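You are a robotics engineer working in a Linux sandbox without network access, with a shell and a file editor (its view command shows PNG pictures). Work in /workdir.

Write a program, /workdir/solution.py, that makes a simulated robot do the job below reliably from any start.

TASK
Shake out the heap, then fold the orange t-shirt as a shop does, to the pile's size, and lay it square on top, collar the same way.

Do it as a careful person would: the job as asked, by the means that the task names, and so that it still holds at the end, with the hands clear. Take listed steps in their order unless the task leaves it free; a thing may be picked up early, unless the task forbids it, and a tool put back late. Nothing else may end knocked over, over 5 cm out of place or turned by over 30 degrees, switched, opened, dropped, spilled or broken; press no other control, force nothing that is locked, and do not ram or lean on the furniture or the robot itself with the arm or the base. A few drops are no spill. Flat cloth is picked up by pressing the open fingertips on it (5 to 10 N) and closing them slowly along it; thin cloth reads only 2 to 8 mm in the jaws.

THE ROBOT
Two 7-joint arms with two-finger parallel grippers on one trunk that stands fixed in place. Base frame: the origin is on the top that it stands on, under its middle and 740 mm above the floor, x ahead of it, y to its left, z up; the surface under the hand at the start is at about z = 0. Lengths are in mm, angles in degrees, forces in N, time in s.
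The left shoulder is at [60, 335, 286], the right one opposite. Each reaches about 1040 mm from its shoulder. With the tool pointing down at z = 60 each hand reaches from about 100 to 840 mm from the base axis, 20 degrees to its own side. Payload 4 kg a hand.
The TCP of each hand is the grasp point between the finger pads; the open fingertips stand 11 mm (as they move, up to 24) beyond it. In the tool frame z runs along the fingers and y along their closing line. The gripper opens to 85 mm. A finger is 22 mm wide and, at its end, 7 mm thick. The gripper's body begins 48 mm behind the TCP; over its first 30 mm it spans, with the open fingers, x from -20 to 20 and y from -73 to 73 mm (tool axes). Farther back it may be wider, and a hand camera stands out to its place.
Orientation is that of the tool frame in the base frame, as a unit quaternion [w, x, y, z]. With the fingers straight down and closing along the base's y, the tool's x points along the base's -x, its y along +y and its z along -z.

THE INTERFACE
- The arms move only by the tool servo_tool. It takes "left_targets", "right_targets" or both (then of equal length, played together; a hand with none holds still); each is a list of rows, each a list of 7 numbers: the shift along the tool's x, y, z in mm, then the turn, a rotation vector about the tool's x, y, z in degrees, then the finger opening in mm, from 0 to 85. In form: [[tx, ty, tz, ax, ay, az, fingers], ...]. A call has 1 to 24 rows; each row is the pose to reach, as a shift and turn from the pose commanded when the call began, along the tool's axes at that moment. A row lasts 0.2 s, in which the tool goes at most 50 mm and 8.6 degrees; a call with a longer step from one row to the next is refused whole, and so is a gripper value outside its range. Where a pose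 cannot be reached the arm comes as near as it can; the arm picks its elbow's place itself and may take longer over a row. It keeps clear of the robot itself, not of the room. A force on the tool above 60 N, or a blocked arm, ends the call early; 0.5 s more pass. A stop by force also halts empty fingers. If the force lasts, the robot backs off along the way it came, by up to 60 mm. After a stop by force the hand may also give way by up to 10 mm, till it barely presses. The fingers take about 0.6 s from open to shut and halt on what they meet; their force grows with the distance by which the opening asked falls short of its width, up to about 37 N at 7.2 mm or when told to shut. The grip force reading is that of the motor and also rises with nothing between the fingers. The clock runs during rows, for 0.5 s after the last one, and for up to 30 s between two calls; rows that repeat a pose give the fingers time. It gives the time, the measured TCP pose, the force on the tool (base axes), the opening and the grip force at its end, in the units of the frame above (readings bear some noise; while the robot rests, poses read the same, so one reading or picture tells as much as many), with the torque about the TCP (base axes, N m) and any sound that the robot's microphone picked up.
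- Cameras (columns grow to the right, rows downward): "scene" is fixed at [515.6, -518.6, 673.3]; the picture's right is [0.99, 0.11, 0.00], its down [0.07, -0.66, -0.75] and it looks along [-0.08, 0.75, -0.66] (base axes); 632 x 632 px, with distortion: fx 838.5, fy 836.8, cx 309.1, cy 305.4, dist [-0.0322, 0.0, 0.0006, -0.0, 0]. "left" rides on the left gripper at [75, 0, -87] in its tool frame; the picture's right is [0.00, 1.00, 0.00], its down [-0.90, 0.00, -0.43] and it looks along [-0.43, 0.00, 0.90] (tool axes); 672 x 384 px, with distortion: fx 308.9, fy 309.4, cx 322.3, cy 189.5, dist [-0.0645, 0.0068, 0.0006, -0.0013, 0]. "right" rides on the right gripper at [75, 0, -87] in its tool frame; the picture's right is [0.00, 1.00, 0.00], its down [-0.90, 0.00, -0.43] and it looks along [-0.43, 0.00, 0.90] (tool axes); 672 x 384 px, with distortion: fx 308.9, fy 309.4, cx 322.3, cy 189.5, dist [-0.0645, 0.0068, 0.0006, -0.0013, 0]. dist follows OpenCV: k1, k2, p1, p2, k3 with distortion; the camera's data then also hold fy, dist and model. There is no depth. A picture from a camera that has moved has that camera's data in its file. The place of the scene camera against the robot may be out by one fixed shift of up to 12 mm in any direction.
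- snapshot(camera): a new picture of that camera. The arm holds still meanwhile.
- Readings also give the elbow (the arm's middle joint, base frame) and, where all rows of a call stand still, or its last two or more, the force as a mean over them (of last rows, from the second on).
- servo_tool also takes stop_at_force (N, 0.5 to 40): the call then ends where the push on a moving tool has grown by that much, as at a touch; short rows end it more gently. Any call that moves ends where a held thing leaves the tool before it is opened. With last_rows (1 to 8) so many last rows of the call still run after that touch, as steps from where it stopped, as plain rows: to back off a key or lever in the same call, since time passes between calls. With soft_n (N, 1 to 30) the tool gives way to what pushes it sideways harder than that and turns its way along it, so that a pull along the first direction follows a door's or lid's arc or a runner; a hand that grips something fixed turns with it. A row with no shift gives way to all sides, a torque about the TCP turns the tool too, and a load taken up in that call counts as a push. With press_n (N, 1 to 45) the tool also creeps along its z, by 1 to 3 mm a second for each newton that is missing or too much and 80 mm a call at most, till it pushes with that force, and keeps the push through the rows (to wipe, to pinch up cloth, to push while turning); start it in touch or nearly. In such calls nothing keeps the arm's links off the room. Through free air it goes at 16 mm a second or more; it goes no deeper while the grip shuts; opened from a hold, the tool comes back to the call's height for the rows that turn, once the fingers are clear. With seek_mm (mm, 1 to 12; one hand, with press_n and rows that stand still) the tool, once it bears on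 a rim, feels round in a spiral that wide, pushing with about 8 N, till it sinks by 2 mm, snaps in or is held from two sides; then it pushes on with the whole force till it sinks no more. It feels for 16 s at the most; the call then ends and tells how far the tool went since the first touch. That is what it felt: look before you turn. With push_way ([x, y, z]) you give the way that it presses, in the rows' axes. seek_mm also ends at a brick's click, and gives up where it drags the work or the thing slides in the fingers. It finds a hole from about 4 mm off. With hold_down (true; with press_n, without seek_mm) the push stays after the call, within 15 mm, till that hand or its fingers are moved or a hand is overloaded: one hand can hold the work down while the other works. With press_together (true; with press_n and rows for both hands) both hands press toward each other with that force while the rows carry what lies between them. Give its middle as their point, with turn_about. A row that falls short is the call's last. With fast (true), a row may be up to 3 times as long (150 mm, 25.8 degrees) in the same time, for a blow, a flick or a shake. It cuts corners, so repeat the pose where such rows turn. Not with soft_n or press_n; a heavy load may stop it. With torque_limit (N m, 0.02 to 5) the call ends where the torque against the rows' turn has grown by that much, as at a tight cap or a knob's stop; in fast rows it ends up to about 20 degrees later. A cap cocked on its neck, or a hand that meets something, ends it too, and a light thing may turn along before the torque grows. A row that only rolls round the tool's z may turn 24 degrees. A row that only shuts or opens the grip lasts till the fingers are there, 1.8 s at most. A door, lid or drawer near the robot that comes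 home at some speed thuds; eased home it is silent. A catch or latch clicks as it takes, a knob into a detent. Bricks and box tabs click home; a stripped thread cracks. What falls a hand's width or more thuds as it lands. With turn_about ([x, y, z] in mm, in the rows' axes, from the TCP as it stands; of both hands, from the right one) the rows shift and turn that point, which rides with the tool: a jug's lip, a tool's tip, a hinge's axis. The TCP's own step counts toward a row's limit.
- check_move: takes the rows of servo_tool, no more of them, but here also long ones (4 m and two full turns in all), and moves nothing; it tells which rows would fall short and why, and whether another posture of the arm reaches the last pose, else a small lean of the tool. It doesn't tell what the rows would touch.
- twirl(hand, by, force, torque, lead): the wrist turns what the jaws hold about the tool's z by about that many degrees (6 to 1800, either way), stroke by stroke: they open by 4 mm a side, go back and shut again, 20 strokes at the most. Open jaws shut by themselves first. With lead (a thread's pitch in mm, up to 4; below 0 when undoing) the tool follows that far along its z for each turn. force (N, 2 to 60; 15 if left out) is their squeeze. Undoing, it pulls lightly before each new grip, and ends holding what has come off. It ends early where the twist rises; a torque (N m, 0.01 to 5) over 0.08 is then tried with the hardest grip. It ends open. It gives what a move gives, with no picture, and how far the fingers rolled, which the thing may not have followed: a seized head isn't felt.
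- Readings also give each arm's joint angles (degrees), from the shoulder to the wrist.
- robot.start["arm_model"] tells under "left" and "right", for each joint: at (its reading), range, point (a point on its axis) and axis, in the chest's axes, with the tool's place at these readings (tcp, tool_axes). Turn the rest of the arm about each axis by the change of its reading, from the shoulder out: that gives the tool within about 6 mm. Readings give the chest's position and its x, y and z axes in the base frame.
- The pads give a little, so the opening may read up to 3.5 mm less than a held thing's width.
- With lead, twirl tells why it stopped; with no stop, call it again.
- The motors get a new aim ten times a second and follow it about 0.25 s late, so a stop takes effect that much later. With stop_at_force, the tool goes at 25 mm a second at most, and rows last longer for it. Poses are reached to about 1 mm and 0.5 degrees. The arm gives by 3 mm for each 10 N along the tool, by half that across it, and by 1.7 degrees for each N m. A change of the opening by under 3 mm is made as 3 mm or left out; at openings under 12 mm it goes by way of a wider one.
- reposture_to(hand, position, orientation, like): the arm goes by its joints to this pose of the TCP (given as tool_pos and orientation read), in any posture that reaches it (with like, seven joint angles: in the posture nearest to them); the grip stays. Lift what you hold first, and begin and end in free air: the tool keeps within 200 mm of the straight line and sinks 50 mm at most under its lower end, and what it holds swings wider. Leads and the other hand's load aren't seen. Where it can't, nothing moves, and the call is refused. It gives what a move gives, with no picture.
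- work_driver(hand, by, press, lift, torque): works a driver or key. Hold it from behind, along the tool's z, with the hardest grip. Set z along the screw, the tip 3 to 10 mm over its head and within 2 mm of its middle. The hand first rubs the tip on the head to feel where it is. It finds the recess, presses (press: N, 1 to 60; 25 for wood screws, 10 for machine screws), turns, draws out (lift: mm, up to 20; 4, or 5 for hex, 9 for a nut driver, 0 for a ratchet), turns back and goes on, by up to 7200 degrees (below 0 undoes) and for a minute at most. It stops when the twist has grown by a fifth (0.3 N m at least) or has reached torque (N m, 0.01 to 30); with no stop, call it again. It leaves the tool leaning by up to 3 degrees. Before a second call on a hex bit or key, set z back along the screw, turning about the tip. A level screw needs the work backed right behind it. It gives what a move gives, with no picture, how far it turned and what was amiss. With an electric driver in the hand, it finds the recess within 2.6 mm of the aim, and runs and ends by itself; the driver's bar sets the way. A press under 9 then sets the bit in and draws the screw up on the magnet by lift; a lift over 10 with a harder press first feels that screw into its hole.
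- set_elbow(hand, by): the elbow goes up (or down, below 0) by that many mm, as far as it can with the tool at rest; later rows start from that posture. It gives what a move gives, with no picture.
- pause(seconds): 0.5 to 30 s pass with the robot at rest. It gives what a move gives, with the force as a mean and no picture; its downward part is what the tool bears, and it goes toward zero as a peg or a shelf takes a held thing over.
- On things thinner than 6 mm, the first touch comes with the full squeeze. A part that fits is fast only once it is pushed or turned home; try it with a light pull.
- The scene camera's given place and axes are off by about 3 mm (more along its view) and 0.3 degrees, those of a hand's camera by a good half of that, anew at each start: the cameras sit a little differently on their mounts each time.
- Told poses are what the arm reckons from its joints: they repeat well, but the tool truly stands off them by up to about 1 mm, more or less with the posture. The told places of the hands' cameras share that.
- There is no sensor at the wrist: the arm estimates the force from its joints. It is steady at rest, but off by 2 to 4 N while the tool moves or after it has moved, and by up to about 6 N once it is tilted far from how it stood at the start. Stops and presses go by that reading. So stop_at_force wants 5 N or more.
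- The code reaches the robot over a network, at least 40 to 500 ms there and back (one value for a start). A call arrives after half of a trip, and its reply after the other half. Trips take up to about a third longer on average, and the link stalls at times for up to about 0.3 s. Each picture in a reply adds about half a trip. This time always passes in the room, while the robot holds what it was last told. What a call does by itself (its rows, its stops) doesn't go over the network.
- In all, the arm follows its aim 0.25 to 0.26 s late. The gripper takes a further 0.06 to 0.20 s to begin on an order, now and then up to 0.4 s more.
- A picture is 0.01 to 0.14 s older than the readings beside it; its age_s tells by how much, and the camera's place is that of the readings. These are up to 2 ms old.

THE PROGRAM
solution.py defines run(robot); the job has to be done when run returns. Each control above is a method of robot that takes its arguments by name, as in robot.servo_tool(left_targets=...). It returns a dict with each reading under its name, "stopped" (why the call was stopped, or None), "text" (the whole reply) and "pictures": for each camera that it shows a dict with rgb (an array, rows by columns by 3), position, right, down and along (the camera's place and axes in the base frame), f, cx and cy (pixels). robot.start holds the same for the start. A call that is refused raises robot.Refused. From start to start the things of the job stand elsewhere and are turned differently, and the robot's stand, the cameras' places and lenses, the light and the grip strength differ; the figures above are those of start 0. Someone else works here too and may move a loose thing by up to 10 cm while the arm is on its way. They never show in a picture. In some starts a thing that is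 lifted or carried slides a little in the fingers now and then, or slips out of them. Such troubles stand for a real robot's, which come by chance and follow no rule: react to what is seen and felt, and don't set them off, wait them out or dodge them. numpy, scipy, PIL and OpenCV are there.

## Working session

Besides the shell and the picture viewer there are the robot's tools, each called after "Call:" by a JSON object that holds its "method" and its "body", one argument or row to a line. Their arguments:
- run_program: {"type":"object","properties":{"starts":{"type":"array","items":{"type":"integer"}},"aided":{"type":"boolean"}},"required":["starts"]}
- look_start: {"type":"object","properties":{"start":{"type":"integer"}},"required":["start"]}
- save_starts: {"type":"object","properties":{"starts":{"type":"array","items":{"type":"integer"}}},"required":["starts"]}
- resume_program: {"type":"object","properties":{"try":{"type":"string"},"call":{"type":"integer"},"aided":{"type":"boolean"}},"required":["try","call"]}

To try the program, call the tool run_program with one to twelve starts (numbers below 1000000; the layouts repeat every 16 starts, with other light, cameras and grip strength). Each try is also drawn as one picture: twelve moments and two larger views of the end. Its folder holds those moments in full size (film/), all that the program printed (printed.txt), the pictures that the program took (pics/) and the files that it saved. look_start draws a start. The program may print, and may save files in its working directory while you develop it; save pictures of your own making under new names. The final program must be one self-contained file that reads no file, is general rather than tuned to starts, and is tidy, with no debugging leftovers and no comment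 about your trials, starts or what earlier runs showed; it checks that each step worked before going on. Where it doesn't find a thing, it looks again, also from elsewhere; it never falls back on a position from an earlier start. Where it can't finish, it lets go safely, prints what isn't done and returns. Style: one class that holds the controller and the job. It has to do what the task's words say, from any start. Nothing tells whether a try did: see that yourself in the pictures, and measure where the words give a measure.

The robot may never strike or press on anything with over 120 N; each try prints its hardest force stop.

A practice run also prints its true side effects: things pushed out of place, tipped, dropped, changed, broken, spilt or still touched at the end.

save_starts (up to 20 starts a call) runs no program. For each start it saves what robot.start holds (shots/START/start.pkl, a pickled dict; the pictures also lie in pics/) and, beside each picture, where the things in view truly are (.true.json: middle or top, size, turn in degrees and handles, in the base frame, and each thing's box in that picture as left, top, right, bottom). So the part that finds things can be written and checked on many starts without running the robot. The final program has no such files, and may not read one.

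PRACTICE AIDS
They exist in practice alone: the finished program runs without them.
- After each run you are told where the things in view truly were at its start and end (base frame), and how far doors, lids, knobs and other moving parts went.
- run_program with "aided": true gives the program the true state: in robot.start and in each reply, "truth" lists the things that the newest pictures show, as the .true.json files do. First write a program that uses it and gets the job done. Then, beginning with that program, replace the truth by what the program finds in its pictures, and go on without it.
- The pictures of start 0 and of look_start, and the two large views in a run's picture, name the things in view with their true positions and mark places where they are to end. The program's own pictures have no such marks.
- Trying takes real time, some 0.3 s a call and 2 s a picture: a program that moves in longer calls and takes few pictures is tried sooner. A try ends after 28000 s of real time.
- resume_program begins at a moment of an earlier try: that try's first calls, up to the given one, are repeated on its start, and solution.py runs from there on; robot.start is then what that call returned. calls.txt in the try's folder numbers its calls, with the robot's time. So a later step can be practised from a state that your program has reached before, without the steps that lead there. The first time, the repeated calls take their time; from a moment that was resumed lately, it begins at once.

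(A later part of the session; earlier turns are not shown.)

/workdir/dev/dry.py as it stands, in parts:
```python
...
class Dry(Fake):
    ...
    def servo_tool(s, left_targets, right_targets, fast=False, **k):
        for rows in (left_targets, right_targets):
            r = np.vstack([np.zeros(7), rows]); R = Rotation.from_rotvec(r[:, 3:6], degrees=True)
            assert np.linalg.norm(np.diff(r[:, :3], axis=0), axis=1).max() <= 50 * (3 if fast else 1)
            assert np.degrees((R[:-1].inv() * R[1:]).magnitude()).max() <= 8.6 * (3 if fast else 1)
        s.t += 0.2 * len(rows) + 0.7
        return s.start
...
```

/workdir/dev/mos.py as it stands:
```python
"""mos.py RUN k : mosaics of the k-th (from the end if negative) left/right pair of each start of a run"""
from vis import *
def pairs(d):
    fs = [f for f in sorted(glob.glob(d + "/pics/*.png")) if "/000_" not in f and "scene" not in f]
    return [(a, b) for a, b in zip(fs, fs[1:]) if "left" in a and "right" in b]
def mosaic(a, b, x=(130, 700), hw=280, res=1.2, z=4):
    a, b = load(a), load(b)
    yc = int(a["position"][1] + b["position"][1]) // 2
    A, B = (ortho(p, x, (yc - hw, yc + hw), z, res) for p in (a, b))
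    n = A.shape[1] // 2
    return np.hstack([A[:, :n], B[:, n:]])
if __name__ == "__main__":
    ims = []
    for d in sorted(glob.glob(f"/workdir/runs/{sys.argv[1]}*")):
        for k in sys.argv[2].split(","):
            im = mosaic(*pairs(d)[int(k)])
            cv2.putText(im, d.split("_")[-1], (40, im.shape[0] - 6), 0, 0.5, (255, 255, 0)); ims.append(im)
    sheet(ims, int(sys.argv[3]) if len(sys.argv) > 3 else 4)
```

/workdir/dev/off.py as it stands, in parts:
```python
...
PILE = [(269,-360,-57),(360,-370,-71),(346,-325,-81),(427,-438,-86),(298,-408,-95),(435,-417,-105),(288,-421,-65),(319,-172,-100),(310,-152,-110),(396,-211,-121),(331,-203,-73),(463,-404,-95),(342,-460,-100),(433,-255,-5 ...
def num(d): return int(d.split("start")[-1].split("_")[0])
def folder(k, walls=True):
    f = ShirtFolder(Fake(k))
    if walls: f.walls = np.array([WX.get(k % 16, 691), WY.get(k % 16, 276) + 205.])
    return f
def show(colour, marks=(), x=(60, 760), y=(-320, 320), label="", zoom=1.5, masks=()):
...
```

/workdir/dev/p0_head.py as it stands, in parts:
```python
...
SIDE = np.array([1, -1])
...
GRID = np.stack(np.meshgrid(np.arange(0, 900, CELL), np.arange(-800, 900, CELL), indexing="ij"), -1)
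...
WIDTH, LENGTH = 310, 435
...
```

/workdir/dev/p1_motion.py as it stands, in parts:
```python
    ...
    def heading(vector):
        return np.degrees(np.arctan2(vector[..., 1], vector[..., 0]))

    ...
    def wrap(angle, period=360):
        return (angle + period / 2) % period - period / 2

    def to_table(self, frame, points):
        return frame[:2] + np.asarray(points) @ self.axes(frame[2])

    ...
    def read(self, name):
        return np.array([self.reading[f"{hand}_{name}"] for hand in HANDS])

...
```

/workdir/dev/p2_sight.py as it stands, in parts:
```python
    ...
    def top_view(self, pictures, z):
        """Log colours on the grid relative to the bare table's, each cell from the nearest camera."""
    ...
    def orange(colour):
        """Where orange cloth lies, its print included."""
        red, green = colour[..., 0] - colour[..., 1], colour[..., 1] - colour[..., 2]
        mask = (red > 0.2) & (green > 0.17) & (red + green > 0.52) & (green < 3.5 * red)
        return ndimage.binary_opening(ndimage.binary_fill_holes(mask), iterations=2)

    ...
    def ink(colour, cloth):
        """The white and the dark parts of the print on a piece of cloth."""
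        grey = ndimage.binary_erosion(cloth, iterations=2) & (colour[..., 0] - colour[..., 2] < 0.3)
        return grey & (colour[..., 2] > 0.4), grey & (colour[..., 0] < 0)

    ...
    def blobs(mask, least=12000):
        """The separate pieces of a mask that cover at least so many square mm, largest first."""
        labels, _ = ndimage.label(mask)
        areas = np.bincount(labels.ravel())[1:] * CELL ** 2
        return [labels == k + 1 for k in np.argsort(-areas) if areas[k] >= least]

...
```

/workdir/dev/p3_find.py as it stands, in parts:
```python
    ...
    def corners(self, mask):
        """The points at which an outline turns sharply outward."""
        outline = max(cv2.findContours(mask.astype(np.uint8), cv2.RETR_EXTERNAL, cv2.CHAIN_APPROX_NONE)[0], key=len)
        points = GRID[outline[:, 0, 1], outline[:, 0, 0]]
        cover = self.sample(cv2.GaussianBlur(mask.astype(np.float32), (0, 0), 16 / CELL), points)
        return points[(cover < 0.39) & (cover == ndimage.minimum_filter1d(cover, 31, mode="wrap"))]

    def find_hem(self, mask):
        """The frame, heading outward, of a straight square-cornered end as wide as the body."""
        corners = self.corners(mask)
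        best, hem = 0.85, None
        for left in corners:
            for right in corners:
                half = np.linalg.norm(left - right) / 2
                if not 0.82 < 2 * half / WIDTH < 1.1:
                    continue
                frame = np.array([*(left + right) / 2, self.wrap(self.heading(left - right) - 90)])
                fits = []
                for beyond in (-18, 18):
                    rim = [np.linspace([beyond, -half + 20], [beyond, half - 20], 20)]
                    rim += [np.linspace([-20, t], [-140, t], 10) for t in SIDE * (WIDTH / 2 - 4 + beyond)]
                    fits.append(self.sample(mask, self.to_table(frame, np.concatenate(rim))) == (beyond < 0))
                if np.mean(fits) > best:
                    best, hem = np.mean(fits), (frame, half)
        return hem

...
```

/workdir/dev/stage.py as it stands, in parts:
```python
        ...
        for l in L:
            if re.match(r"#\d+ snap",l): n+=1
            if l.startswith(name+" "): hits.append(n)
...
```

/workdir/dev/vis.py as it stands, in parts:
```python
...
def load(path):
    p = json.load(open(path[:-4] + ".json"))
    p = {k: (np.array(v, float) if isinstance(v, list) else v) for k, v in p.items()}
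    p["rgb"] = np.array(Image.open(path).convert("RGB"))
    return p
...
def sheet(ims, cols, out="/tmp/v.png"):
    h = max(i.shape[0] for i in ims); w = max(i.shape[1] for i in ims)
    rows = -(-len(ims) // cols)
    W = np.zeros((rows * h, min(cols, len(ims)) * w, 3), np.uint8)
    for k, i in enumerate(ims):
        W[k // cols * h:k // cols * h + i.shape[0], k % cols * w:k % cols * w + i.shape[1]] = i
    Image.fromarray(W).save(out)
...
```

View /tmp/v.png

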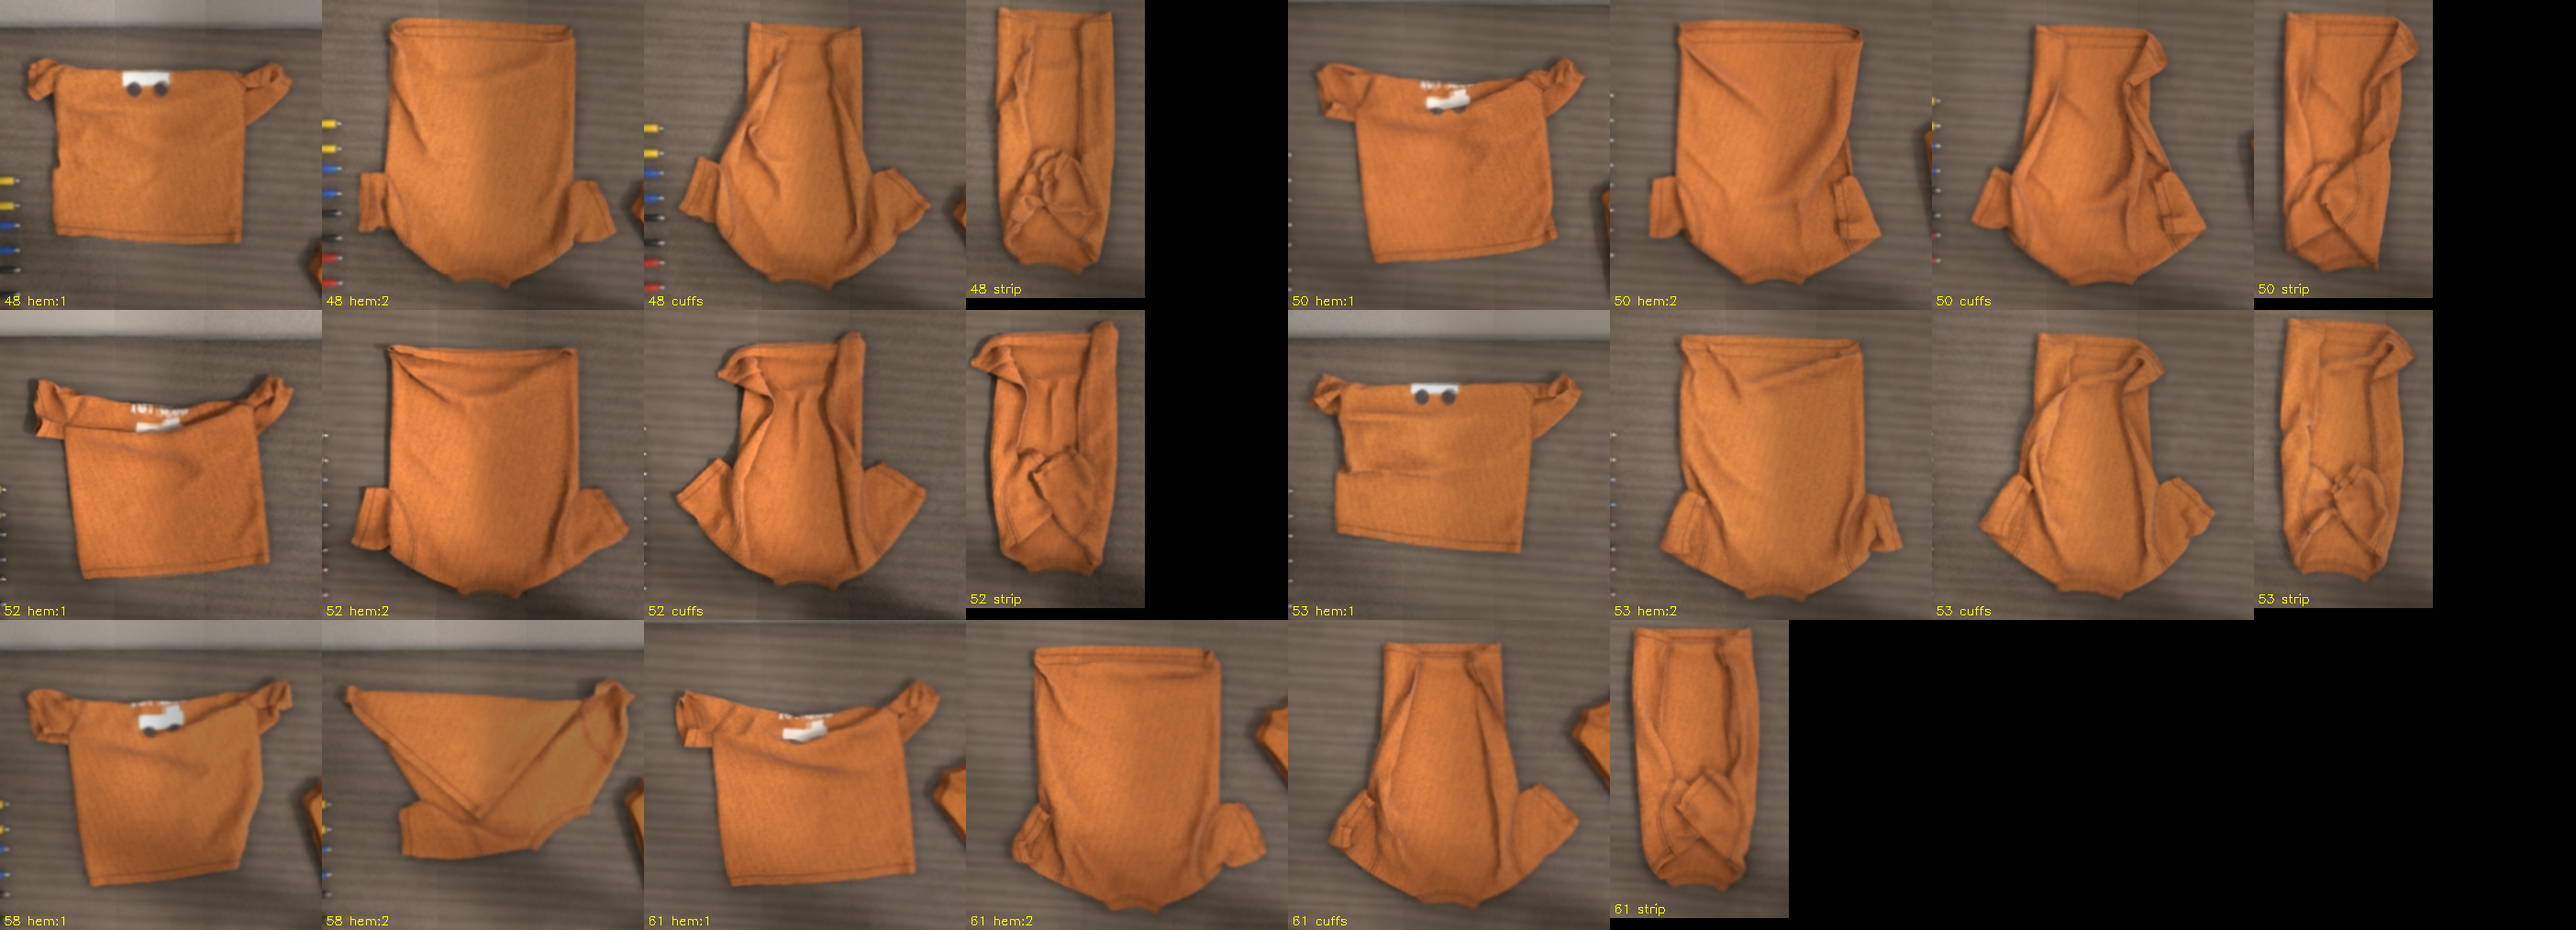

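```bash
cd /workdir/dev && grep -h "^survey" /workdir/runs/011_start{48,50,53,55}/log.txt; python - <<'E'
from off import *
import json,re
for f in glob.glob('/workdir/shots/7/**/*.true.json',recursive=True):
    for o in (lambda j: j if isinstance(j,list) else j.get('things',j))(json.load(open(f))):
        if 'folded' in str(o): print(o)
ims=[]
for k in (48,50,53,55):
    d=f'/workdir/runs/011_start{k}'
    files=[x for x in sorted(glob.glob(d+"/pics/*.png")) if "/000_" not in x]
    f=folder(k); p=PILE[k%16]
    for fn,z in ((files[2],40),(files[-1],55)):
        c,_=f.top_view([load(fn)],z)
        marks=[f.to_table(np.array([p[0],p[1],p[2]+90.]),np.array([[1,1],[1,-1],[-1,-1],[-1,1]])*[114.5,94.5])]
        ims.append(show(c,marks,x=(p[0]-170,p[0]+170),y=(p[1]-170,p[1]+170),zoom=2.4,label=str(k)))
sheet(ims[:6],6)
E
```

```text
survey [696. 484.] [ 267.4 -360.4   32.7] [223.8 185.5] 39.47519718644261 [600.   14.5   0. ]
survey [744. 538.] [ 343.7 -320.2    8.3] [223.6 185.2] 39.72191481673501 [600.   40.5   0. ]
survey [694. 484.] [ 434.2 -416.3  -14. ] [225.6 184.9] 37.0947622816151 [600.  -9.   0.]
survey [746. 736.] [ 320.1 -169.   -10.6] [223.9 186.8] 39.59211869605887 [600.  201.9   0. ]
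{'name': 'folded orange t-shirt', 'centre': [319.0, -172.0, 31.0], 'size': [189.0, 229.0, 21.0], 'yaw': -100.0, 'tilt': 0, 'foot_top_z': [21.0, 42.0]}
{'name': 'folded orange t-shirt', 'centre': [329.0, -175.0, 10.0], 'size': [189.0, 229.0, 21.0], 'yaw': -102.0, 'tilt': 0, 'foot_top_z': [-2.0, 22.0]}
{'name': 'folded orange t-shirt', 'centre': [319.0, -172.0, 31.0], 'size': [189.0, 229.0, 21.0], 'yaw': -100.0, 'tilt': 0, 'foot_top_z': [21.0, 42.0], 'box': [120, -29, 278, 155]}
{'name': 'folded orange t-shirt', 'centre': [329.0, -175.0, 10.0], 'size': [189.0, 229.0, 21.0], 'yaw': -102.0, 'tilt': 0, 'foot_top_z': [-2.0, 22.0], 'box': [177, -13, 287, 155]}
{'name': 'folded orange t-shirt', 'centre': [319.0, -172.0, 31.0], 'size': [189.0, 229.0, 21.0], 'yaw': -100.0, 'tilt': 0, 'foot_top_z': [21.0, 42.0]}
{'name': 'folded orange t-shirt', 'centre': [329.0, -175.0, 10.0], 'size': [189.0, 229.0, 21.0], 'yaw': -102.0, 'tilt': 0, 'foot_top_z': [-2.0, 22.0]}
```

View /tmp/v.png

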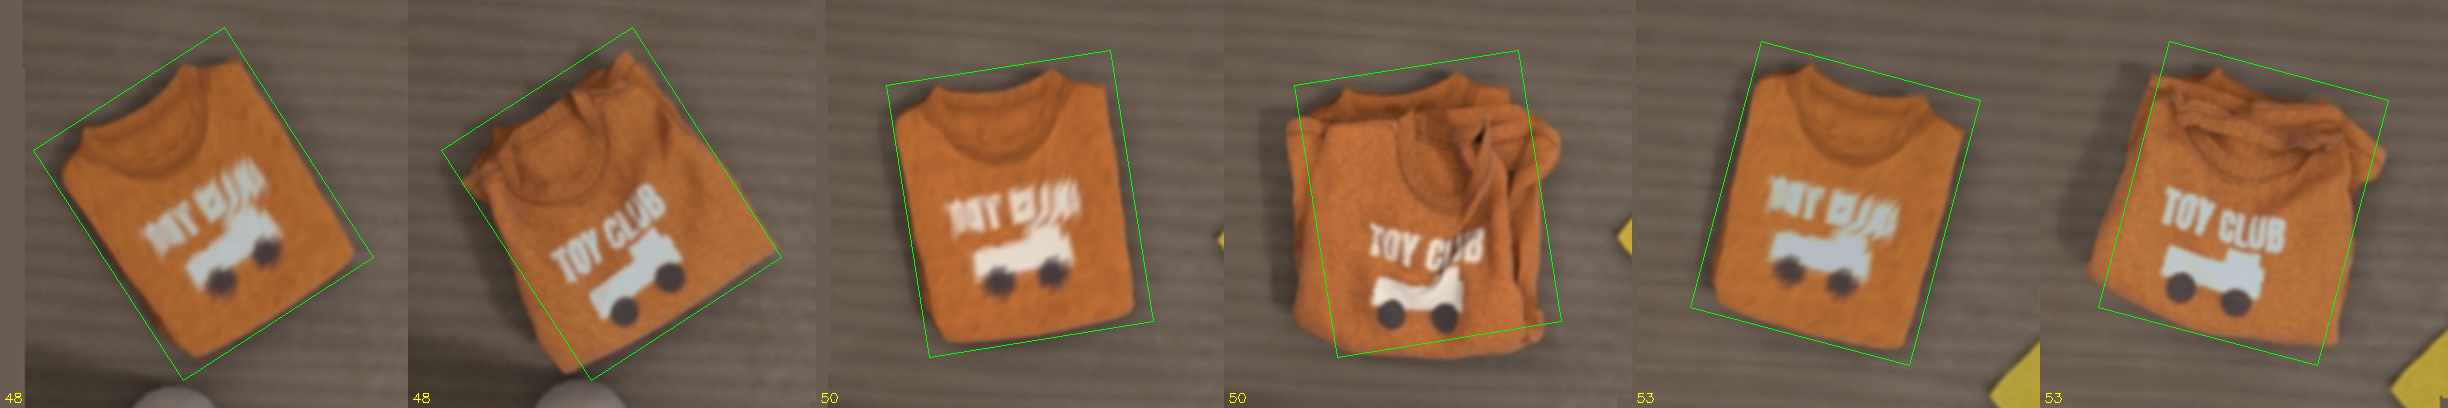

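```bash
cd /workdir/dev && tail -12 /workdir/runs/011_start52/log.txt | head -1 >/dev/null; grep "fold_half/pinch" /workdir/runs/011_start52/log.txt | cut -c1-200; for k in 48 49 50 51 52 53 54 55 59 61; do echo $k $(grep "pinch n=1 " /workdir/runs/011_start$k/log.txt | grep -oE "w[0-9]+\.[0-9]" | tr '\n' ' '); done; python - <<'E'
from off import *
ims=[]
for k,ns in ((48,('065_scene','067_left','068_right')),(50,('065_scene','067_left','068_right'))):
    for n in ns:
        im=load(f'/workdir/runs/011_start{k}/pics/{n}.png')['rgb']
        ims.append(cv2.resize(im,None,fx=384/im.shape[0],fy=384/im.shape[0]))
sheet(ims,3)
E
```

```text
#51 [1500s t=111.3] servo fold_half/pinch n=10 | 206,71,93 F-1,0,1 w31.8 E132,226,687 J138,4,16,40 | 181,-73,94 F-1,2,0 w31.8 E-29,-142,652 J137,-49,32,-84 
#52 [1510s t=113.0] servo fold_half/pinch n=5 | 206,70,27 F0,0,4 w31.8 E171,143,646 J142,5,-2,38 | 182,-72,26 F0,1,2 w31.8 E32,-79,623 J141,-81,20,-55 
#53 [1542s t=115.6] servo fold_half/pinch n=7 | 221,71,29 F-3,0,7 w0.0 E177,147,646 J142,7,-2,39 | 197,-73,27 F-2,0,6 w3.5 E44,-77,622 J141,-84,22,-48 
#54 [1555s t=117.0] servo fold_half/pinch n=1 | 222,71,38 F-1,0,1 w0.0 E173,161,654 J142,8,0,39 | 197,-72,38 F-1,1,1 w2.1 E42,-92,632 J141,-76,21,-56 
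#55 [1571s t=119.1] servo fold_half/pinch/let_go n=5 | 221,72,98 F-1,0,0 w36.0 E137,234,688 J138,6,16,40 | 197,-73,98 F-4,1,1 w36.0 E-12,-145,657 J137,-49,32,-81 
48 w2.0 w3.6 w4.5 w3.1 w3.1 w2.5 w3.1 w3.6 w2.5 w3.9 w5.9 w5.9
49 w2.3 w3.0 w2.7 w3.0 w2.3 w2.3 w3.4 w2.7 w2.3 w2.3 w5.3 w6.5
50 w2.6 w3.5 w2.6 w3.2 w1.9 w3.2 w2.6 w2.9 w2.9 w1.9 w3.2 w4.5
51 w2.0 w3.6 w2.8 w2.8 w2.8 w3.2 w2.4 w2.4 w2.4 w2.8 w6.4 w6.0
52 w2.1 w3.8 w2.8 w2.4 w2.1 w2.4 w2.4 w2.4 w0.0 w2.1
53 w1.5 w4.1 w2.8 w2.8 w2.4 w2.4 w2.8 w2.4 w2.0 w2.4 w2.8 w6.4
54 w5.2 w5.2 w4.4 w3.6 w2.3 w2.3 w2.9 w2.3 w3.6 w1.6
55 w1.4 w3.6 w2.5 w2.9 w2.5 w2.5 w2.5 w2.5 w3.6 w1.4 w6.5 w3.2
59 w1.9 w4.7 w3.1 w3.1 w2.8 w2.8 w4.0 w4.0 w2.5 w2.5 w4.3 w4.3
61 w2.0 w3.2 w2.8 w3.2 w2.5 w2.5 w3.5 w3.2 w2.5 w2.0 w3.5 w6.5Traceback (most recent call last):
  File "<stdin>", line 5, in <module>
  File "/workdir/dev/vis.py", line 4, in load
    p = json.load(open(path[:-4] + ".json"))
                  ~~~~^^^^^^^^^^^^^^^^^^^^^
FileNotFoundError: [Errno 2] No such file or directory: '/workdir/runs/011_start48/pics/065_scene.json'
```

View /tmp/v.png

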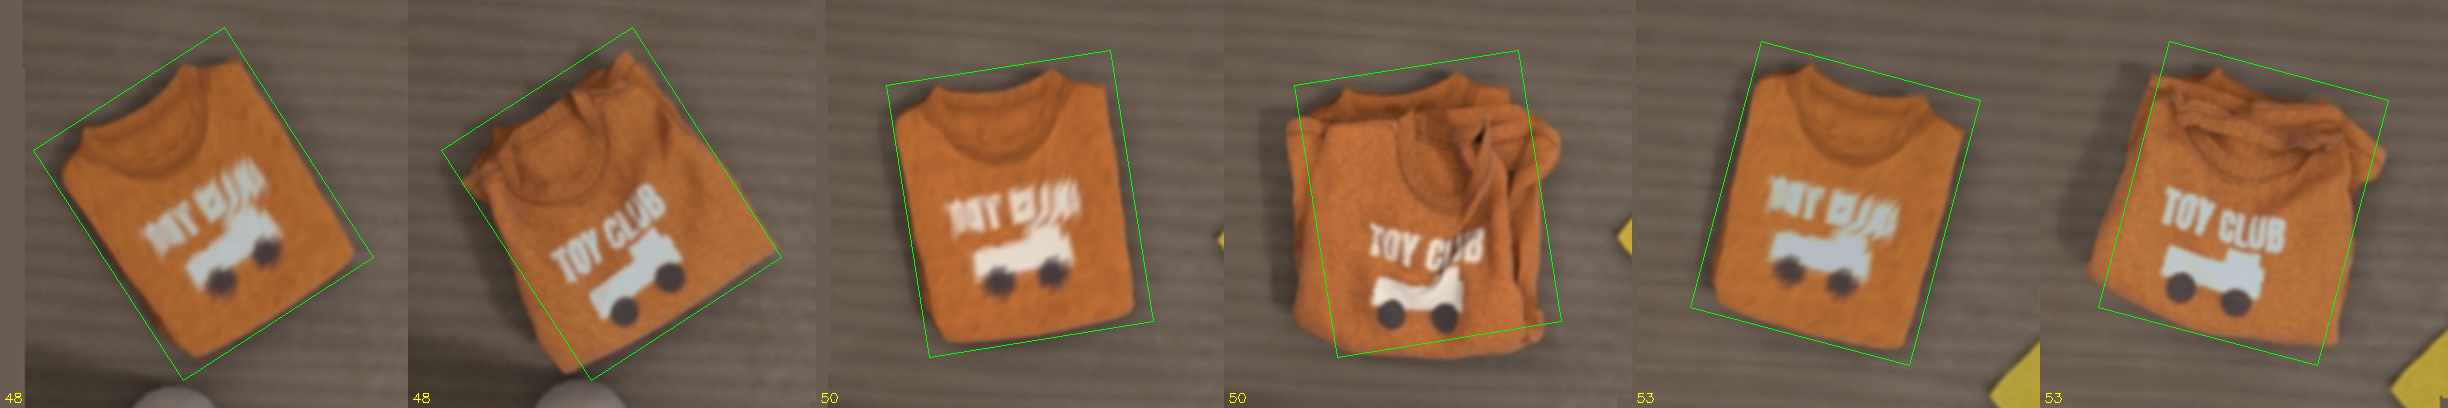

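```bash
cd /workdir/dev && cat > raw.py <<'E'
"""raw.py cols height RUN:start:n,n,n ..."""
from off import *
ims=[]; H=int(sys.argv[2])
for a in sys.argv[3:]:
    run,k,ns=a.split(":")
    for n in ns.split(","):
        for fn in sorted(glob.glob(f'/workdir/runs/{run}_start{k}*/pics/{int(n):03d}_*.png') if n.isdigit() else [x for x in glob.glob(f'/workdir/runs/{run}_start{k}*/pics/*_{n}.png') if '/000_' not in x]):
            im=cv2.imread(fn)[...,::-1]; im=np.ascontiguousarray(cv2.resize(im,None,fx=H/im.shape[0],fy=H/im.shape[0],interpolation=cv2.INTER_AREA))
            cv2.putText(im,f"{k} {fn.split('/')[-1][:3]}",(4,14),0,0.5,(255,255,0)); ims.append(im)
sheet(ims,int(sys.argv[1]))
E
python raw.py 3 330 011:48:65,67,68 011:50:65,67,68
```

```text
(no output)
```

View /tmp/v.png

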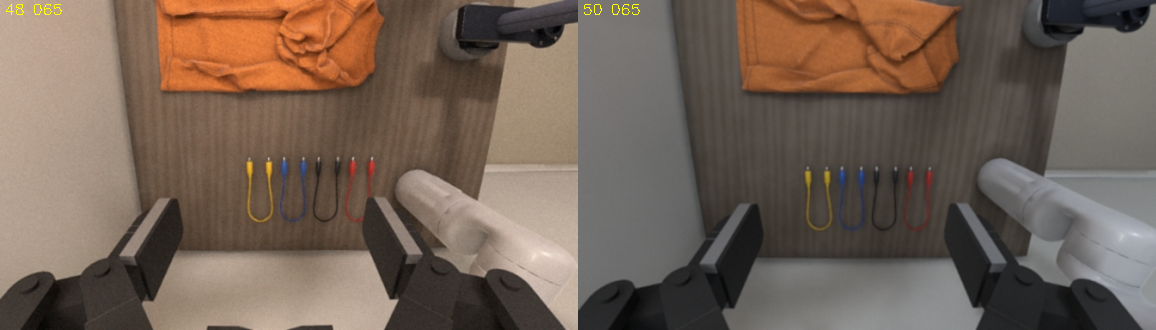

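```bash
cd /workdir/dev && cat > raw.py <<'E'
"""raw.py cols height RUN:start,start:sel,sel ...   sel = negative index from the end, or a function name found in the log's snap lines"""
from off import *
import re
ims=[]; H=int(sys.argv[2])
for a in sys.argv[3:]:
    run,ks,ns=a.split(":")
    for k in ks.split(","):
        d=glob.glob(f'/workdir/runs/{run}_start{k}*')[0]
        files=[x for x in sorted(glob.glob(d+"/pics/*.png")) if "/000_" not in x]
        snaps=[l for l in open(d+"/log.txt") if re.match(r"#\d+ snap",l)]
        for n in ns.split(","):
            for fn in [files[int(n)]] if n[0]=="-" else [f for f,l in zip(files,snaps) if n in l]:
                im=cv2.imread(fn)[...,::-1]; im=np.ascontiguousarray(cv2.resize(im,None,fx=H/im.shape[0],fy=H/im.shape[0],interpolation=cv2.INTER_AREA))
                cv2.putText(im,f"{k} {n} {fn.split('/')[-1][:3]}",(4,14),0,0.5,(255,255,0)); ims.append(im)
sheet(ims,int(sys.argv[1]))
E
python raw.py 3 330 011:48,50:-4,-3,-2
```

```text
(no output)
```

View /tmp/v.png

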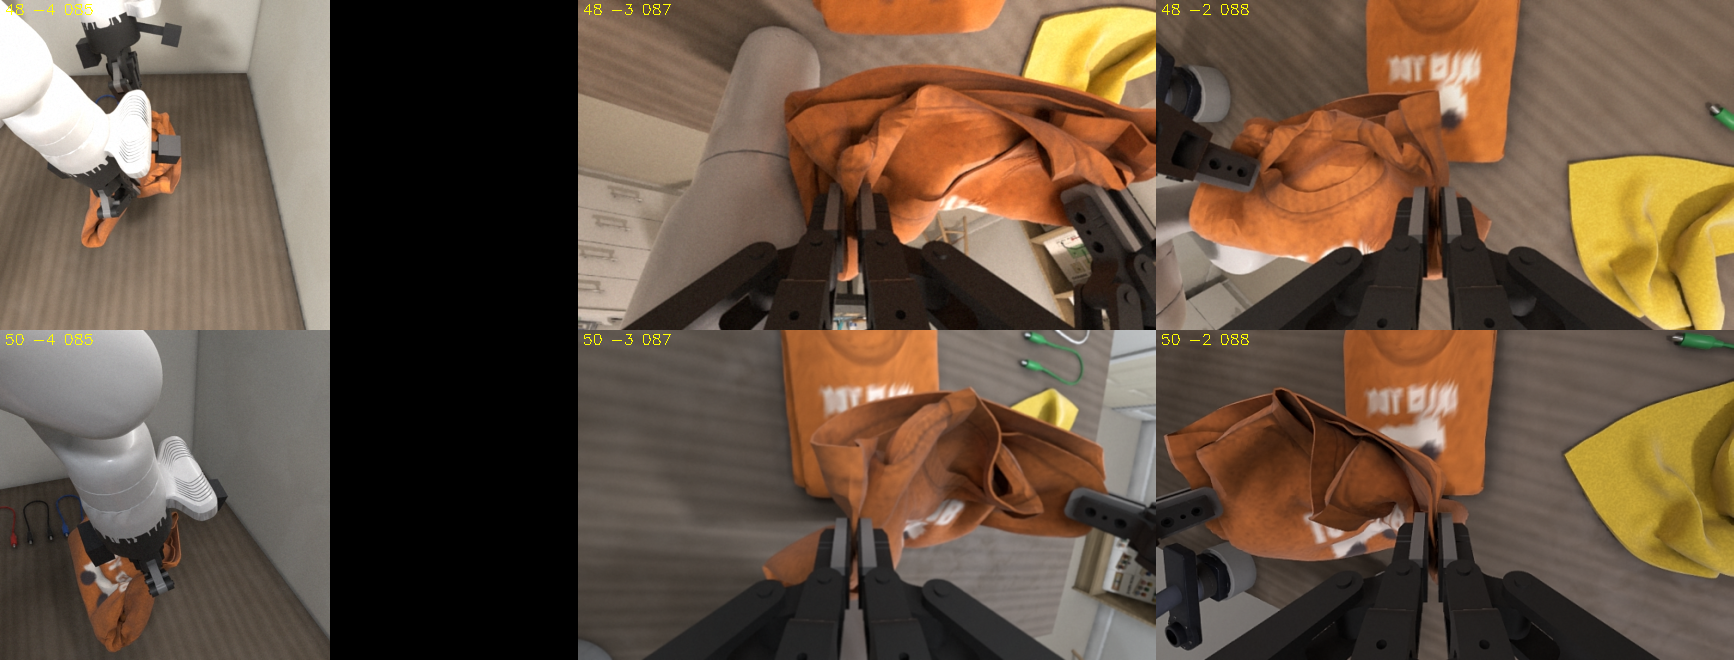

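```bash
cd /workdir && sed -n 17,24p runs/011_start56/calls.txt; cat > solution.py <<'E'
import numpy as np
def run(robot):
    log=open("log.txt","w")
    def p(tag,r):
        print(tag, r.get("clock"), r.get("stopped"), [k for k in r if " " in k and "joint" not in k and "chest" not in k], file=log)
        for h in ("left","right"): print("  ",h,r[h+"_tool_pos"],r[h+"_orientation"],r[h+"_joint angles"],r[h+"_elbow"],file=log,flush=True)
    r=robot.start; p("start",r)
    for h in ("left","right"):
        try:
            r=robot.set_elbow(hand=h,by=300); p("elbow "+h,r); print(r["text"][:300],file=log)
        except robot.Refused as e: print("refused",e,file=log)
    try:
        r=robot.set_elbow(hand="left",by=300); p("elbow again",r)
    except robot.Refused as e: print("refused",e,file=log)
    for h,like in (("left",[0,20,0,70,0,90,90]),("right",[50,40,0,40,0,90,30])):
        try:
            r=robot.reposture_to(hand=h,position=r[h+"_tool_pos"],orientation=r[h+"_orientation"],like=like); p("repost "+h,r); print(r["text"][:200],file=log)
        except robot.Refused as e: print("refused",e,file=log)
    r=robot.servo_tool(left_targets=[[0,0,0,0,0,0,85]]*10,right_targets=[[0,0,0,0,0,0,85]]*10); p("still",r)
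    r=robot.servo_tool(left_targets=[[0,0,k,0,0,0,85] for k in range(1,11)],right_targets=[[0,0,k,0,0,0,85] for k in range(1,11)]); p("slow",r)
    c=robot.check_move(left_targets=[[0,0,100,0,0,0,85],[0,0,-900,0,0,0,85]]); print({k:v for k,v in c.items()},file=log)
    c=robot.check_move(left_targets=[[0,0,100,0,0,0,85]]); print({k:v for k,v in c.items()},file=log)
E
```

```text
17 38.5 s servo_tool
18 40.7 s servo_tool
19 43.3 s servo_tool
20 43.5 s snapshot
21 43.9 s snapshot
22 47.0 s servo_tool
23 48.0 s servo_tool
```

Call:
{"method": "resume_program", "body": {
  "try": "011_start56",
  "call": 21,
  "aided": true
}}

```text
start 56: the program ran to its end; ended at 62 s after 9 calls; force stops 0; side effects: none; picture: runs/012_start56/film.png
truly, at the start (base frame, mm): orange t-shirt middle [470.0, 251.0, 32.0], its own corners (two of the hem, then the upper outer ends) [[393.0, 229.0, 1.0], [463.0, 253.0, 1.0], [540.0, 165.0, 1.0], [399.0, 314.0, 1.0]], the middle of its top edge [557.0, 247.0, 5.0], 20% lying open; yellow plug middle [336.0, 476.0, 6.0], turned -179.0 degrees; folded orange t-shirt middle [310.0, -152.0, 31.0], turned -110.0 degrees; yellow plug middle [294.0, 476.0, 6.0], turned -1.0 degrees; folded orange t-shirt middle [319.0, -149.0, 10.0], turned -113.0 degrees; blue plug middle [261.0, 476.0, 6.0], turned -179.0 degrees; yellow lead middle [315.0, 558.0, 3.0]; blue lead middle [240.0, 558.0, 3.0]
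truly, at the end (base frame, mm): orange t-shirt middle [416.0, 233.0, 9.0], its own corners (two of the hem, then the upper outer ends) [[264.0, 403.0, 6.0], [232.0, 92.0, 4.0], [490.0, 2.0, 1.0], [484.0, 405.0, 27.0]], the middle of its top edge [387.0, 216.0, 2.0], 63% lying open
```

```bash
cd /workdir; d=$(ls -dt runs/* | head -1); echo $d; cat $d/log.txt | cut -c1-700
```

```text
runs/012_start56
start 43.9 None []
   left [382.2, 367.2, 460.9] [-0.061, -0.704, 0.705, -0.063] [-144.3, -9.0, -112.9, 74.2, -17.7, 106.7, 117.1] [110.0, 277.0, 700.0]
   right [381.9, 62.5, 460.2] [-0.061, 0.705, 0.704, 0.06] [61.8, 24.4, 30.9, 49.9, -20.9, 102.3, 50.2] [149.1, -177.0, 668.0]
elbow left 45.1 None ['left hand out of reach, approached as far as the arm can']
   left [382.2, 367.2, 460.8] [-0.061, -0.704, 0.705, -0.063] [-144.3, -9.0, -112.9, 74.2, -17.7, 106.7, 117.1] [110.0, 277.0, 700.0]
   right [382.0, 62.5, 460.2] [-0.061, 0.705, 0.704, 0.06] [61.8, 24.4, 30.9, 49.9, -20.9, 102.3, 50.2] [149.1, -177.0, 668.0]
clock: 45.1
left_tool_pos: [382.2, 367.2, 460.8]
left_orientation: [-0.061, -0.704, 0.705, -0.063]
left_ft_force: [1.5, 0.5, -0.3]
left_moment: [-0.15, 0.34, -0.01]
left_width: 85.3
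left_grasp_force: 0.1
left_joint angles: [-144.3, -9.0, -112.9, 74.2, -17.7, 106.7, 117.1]
left_elbow: [110.0, 277.0, 
elbow right 46.2 None ['right hand out of reach, approached as far as the arm can']
   left [382.2, 367.2, 460.8] [-0.061, -0.704, 0.705, -0.063] [-144.3, -9.0, -112.9, 74.2, -17.7, 106.7, 117.1] [110.0, 277.0, 700.0]
   right [382.0, 62.5, 460.2] [-0.061, 0.705, 0.704, 0.06] [61.8, 24.4, 30.9, 49.9, -20.9, 102.3, 50.2] [149.1, -177.0, 668.0]
clock: 46.2
left_tool_pos: [382.2, 367.2, 460.8]
left_orientation: [-0.061, -0.704, 0.705, -0.063]
left_ft_force: [1.5, 0.5, -0.4]
left_moment: [-0.15, 0.34, 0.0]
left_width: 85.3
left_grasp_force: 0.0
left_joint angles: [-144.3, -9.0, -112.9, 74.2, -17.7, 106.7, 117.1]
left_elbow: [110.0, 277.0, 70
elbow again 47.2 None ['left hand out of reach, approached as far as the arm can']
   left [382.2, 367.2, 460.8] [-0.061, -0.704, 0.705, -0.063] [-144.3, -9.0, -112.9, 74.2, -17.7, 106.7, 117.1] [110.0, 277.0, 700.0]
   right [382.0, 62.5, 460.2] [-0.061, 0.705, 0.704, 0.06] [61.8, 24.4, 30.9, 49.9, -20.9, 102.3, 50.2] [149.1, -177.0, 668.0]
repost left 53.8 None []
   left [382.0, 367.2, 461.0] [-0.061, -0.704, 0.705, -0.061] [-22.0, 3.7, -6.7, 75.3, -9.4, 103.4, 103.3] [82.0, 344.9, 706.2]
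   right [382.0, 62.5, 460.2] [-0.061, 0.705, 0.704, 0.06] [61.8, 24.4, 30.8, 49.9, -20.9, 102.3, 50.2] [149.1, -177.0, 668.0]
clock: 53.8
left_tool_pos: [382.0, 367.2, 461.0]
left_orientation: [-0.061, -0.704, 0.705, -0.061]
left_ft_force: [0.5, 0.0, 0.7]
left_moment: [-0.08, 0.26, 0.09]
left_width: 85.3
left_grasp_force: 0.
repost right 56.4 None []
   left [381.9, 367.3, 461.2] [0.06, 0.704, -0.704, 0.061] [-22.0, 3.7, -6.7, 75.3, -9.4, 103.4, 103.3] [82.0, 344.9, 706.2]
   right [382.6, 62.9, 460.3] [-0.06, 0.706, 0.703, 0.059] [44.2, 23.9, -4.2, 48.7, -4.9, 100.3, 40.6] [185.9, -215.0, 671.1]
clock: 56.4
left_tool_pos: [381.9, 367.3, 461.2]
left_orientation: [0.06, 0.704, -0.704, 0.061]
left_ft_force: [0.4, 0.0, 0.7]
left_moment: [-0.07, 0.25, 0.09]
left_width: 85.3
left_grasp_force: 0.0
l
still 59.1 None ['left_mean force', 'right_mean force']
   left [381.9, 367.3, 461.2] [0.06, 0.705, -0.704, 0.061] [-22.0, 3.7, -6.7, 75.3, -9.4, 103.4, 103.3] [82.0, 344.9, 706.2]
   right [382.4, 63.0, 460.2] [-0.06, 0.706, 0.703, 0.059] [44.3, 23.9, -4.2, 48.7, -4.9, 100.3, 40.6] [185.9, -215.0, 671.1]
slow 61.9 None []
   left [382.4, 365.0, 450.7] [0.06, 0.704, -0.704, 0.061] [-21.8, 3.4, -6.8, 77.5, -9.4, 101.4, 103.3] [80.7, 344.0, 706.1]
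   right [382.5, 64.2, 450.6] [-0.06, 0.706, 0.703, 0.059] [44.3, 23.6, -4.3, 50.9, -4.8, 98.3, 40.7] [184.1, -215.9, 671.2]
{'stopped': None, 'text': 'left hand would fall short: row 2 (row 2: joint 6 at its end (1 is at the shoulder); short by 816.0 mm and 0.0 degrees; no clear posture reaches the last pose from here)', 'left hand would fall short': 'row 2 (row 2: joint 6 at its end (1 is at the shoulder); short by 816.0 mm and 0.0 degrees; no clear posture reaches the last pose from here)', 'truth': [{'name': 'orange t-shirt', 'centre': [416.0, 233.0, 9.0], 'corners': [[256.0, 398.0, 12.0], [232.0, 92.0, 4.0], [523.0, 19.0, 13.0], [502.0, 417.0, 16.0]], 'top_z': 47.0, 'own_corners': [[264.0, 403.0, 6.0], [232.0, 92.0, 4.0], [490.0, 2.0, 1.0], [484.0, 405.0, 27.0]], 'lies_open': 0.63, 'neck': [387.0, 216.0, 2.0]
{'stopped': None, 'text': 'every row is in reach', 'every row is in reach': '', 'truth': [{'name': 'orange t-shirt', 'centre': [416.0, 233.0, 9.0], 'corners': [[256.0, 398.0, 12.0], [232.0, 92.0, 4.0], [523.0, 19.0, 13.0], [502.0, 417.0, 16.0]], 'top_z': 47.0, 'own_corners': [[264.0, 403.0, 6.0], [232.0, 92.0, 4.0], [490.0, 2.0, 1.0], [484.0, 405.0, 27.0]], 'lies_open': 0.63, 'neck': [387.0, 216.0, 2.0]}], 'pictures': {}}
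```

```bash
cd /workdir/dev && python - <<'E'
import re
s=open('p3_find.py').read()
s=s.replace("(cover < 0.39)","(cover < 0.43)")
s=s.replace('''                if not 0.82 < 2 * half / WIDTH < 1.1:
                    continue
                frame = np.array([*(left + right) / 2, self.wrap(self.heading(left - right) - 90)])
                fits = []
                for beyond in (-18, 18):
                    rim = [np.linspace([beyond, -half + 20], [beyond, half - 20], 20)]
                    rim += [np.linspace([-20, t], [-140, t], 10) for t in SIDE * (WIDTH / 2 - 4 + beyond)]
''','''                frame = np.array([*(left + right) / 2, self.wrap(self.heading(left - right) - 90)])
                if not 0.8 < 2 * half / WIDTH < 1.1 or abs(self.wrap(frame[2], 180)) > 35:
                    continue
                fits = []
                for beyond in (-18, 18):
                    rim = [np.linspace([beyond, -half + 20], [beyond, half - 20], 20)]
                    rim += [np.linspace([-20, t], [-140, t], 10) for t in SIDE * (WIDTH / 2 - 4 + 2 * beyond)]
''')
open('p3_find.py','w').write(s)
E
cat > t_hem.py <<'E'
from off import *
import re,ast
np.set_printoptions(precision=0,suppress=True)
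for d in sorted(sum([glob.glob(f"/workdir/runs/{r}*") for r in sys.argv[1:]],[])):
    f=folder(num(d)); files=[x for x in sorted(glob.glob(d+"/pics/*.png")) if "/000_" not in x]; n=0; out=[]
    for l in open(d+"/log.txt"):
        if re.match(r"#\d+ snap",l): n+=1
        if l.startswith("   truth"): t=ast.literal_eval(l[9:])
        if l.startswith("hem "):
            c,_=f.top_view([load(x) for x in files[n-2:n]],4)
            m=min(f.blobs(f.orange(c)),key=lambda b:np.linalg.norm(GRID[b].mean(0)-t['centre'][:2]))
            h=f.find_hem(m); oc=np.array(t['own_corners'])[:2,:2]
            w,k=f.ink(c,m)
            out.append(("None" if h is None else f"{h[0][2]:.0f}/{2*h[1]:.0f} e{np.linalg.norm(h[0][:2]-oc.mean(0)):.0f}")+f" o{t['lies_open']} ink{w.sum()*4}")
    print(d[14:],out)
E
python t_hem.py 010 011; grep -h "^cuffs" /workdir/runs/011*/log.txt
```

```text
010_start32 ['None o0.21 ink0', '-173/307 e3 o0.68 ink0', '2/294 e7 o0.91 ink0']
010_start33 ['None o0.21 ink0', '177/290 e1 o0.64 ink0', '-1/290 e4 o0.92 ink0']
010_start34 ['None o0.21 ink0', '177/304 e6 o0.67 ink0', '-4/289 e13 o0.94 ink0', 'None o0.72 ink0']
010_start35 ['None o0.21 ink0', '-170/296 e2 o0.69 ink0', '1/292 e9 o0.87 ink0']
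010_start36 ['None o0.21 ink0', '-173/306 e0 o0.68 ink1348', '-1/300 e3 o0.9 ink0']
010_start37 ['None o0.21 ink0', '180/298 e2 o0.65 ink0', '3/290 e4 o0.92 ink0']
010_start38 ['None o0.21 ink0', '178/294 e5 o0.66 ink0', '1/290 e10 o0.92 ink0', 'None o0.67 ink0']
010_start39 ['None o0.21 ink0', '-173/304 e3 o0.67 ink0', '1/280 e14 o0.88 ink0']
010_start40 ['None o0.2 ink0']
010_start41 ['None o0.21 ink0', '179/298 e2 o0.67 ink0', '1/282 e15 o0.89 ink0', 'None o0.54 ink0']
010_start42 ['None o0.21 ink0', '177/307 e3 o0.66 ink0', '1/304 e11 o0.84 ink0']
010_start43 ['None o0.2 ink0', '179/292 e0 o0.66 ink0', '3/292 e7 o0.92 ink0']
011_start48 ['None o0.21 ink0', '178/310 e6 o0.66 ink0', '1/296 e14 o0.92 ink0']
011_start49 ['None o0.21 ink0', '178/294 e3 o0.65 ink0', '2/292 e8 o0.91 ink0']
011_start50 ['None o0.21 ink0', '-172/303 e2 o0.7 ink0', '-3/294 e11 o0.87 ink0']
011_start51 ['None o0.21 ink0', '178/298 e3 o0.66 ink0', '2/290 e7 o0.94 ink0']
011_start52 ['None o0.21 ink0', '-174/307 e0 o0.68 ink0', '-0/316 e8 o0.9 ink0']
011_start53 ['None o0.21 ink0', '174/298 e2 o0.64 ink0', '-0/290 e6 o0.91 ink0']
011_start54 ['None o0.21 ink0', '178/292 e2 o0.65 ink0', '1/280 e13 o0.88 ink0']
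011_start55 ['None o0.21 ink0', '-175/305 e4 o0.7 ink0', '1/298 e8 o0.92 ink0']
011_start56 ['None o0.2 ink0', '174/304 e2 o0.63 ink0']
011_start58 ['None o0.21 ink0', 'None o0.67 ink0', 'None o0.64 ink0', 'None o0.67 ink0']
011_start59 ['None o0.2 ink0', '-176/303 e2 o0.66 ink0', '1/296 e5 o0.92 ink0']
011_start61 ['None o0.21 ink0', '-175/305 e3 o0.68 ink0', '-0/286 e9 o0.91 ink0']
cuffs [-282.  -294.3] [192.6 211.8] [[95.0, 93.0], [95.0, 95.0], [127.0, 99.0]]
cuffs [-290.7 -293.5] [187.8 202.2] [[100.0, 92.0], [106.0, 96.0], [114.0, 102.0]]
cuffs [-317.8 -311.4] [180.3 204.5] [[104.0, 107.0], [102.0, 93.0], [110.0, 127.0]]
cuffs [-290.1 -291.7] [218. 226.] [[87.0, 89.0], [94.0, 94.0], [114.0, 110.0]]
cuffs [-263.  -260.4] [208.7 203.3] [[119.0, 99.0], [101.0, 99.0], [150.0, 146.0]]
cuffs [-312.7 -294.9] [182.7 207.3] [[88.0, 102.0], [93.0, 97.0], [115.0, 103.0]]
cuffs [-297.1 -292.9] [198.2 214. ] [[95.0, 91.0], [96.0, 94.0], [111.0, 99.0]]
cuffs [-309.5 -296.2] [184.6 213.7] [[95.0, 93.0], [100.0, 96.0], [111.0, 103.0]]
cuffs [-288.1 -301.1] [188.9 191. ] [[99.0, 95.0], [98.0, 98.0], [116.0, 108.0]]
cuffs [-312.6 -295.4] [188.8 221.4] [[99.0, 95.0], [104.0, 99.0], [120.0, 116.0]]
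```

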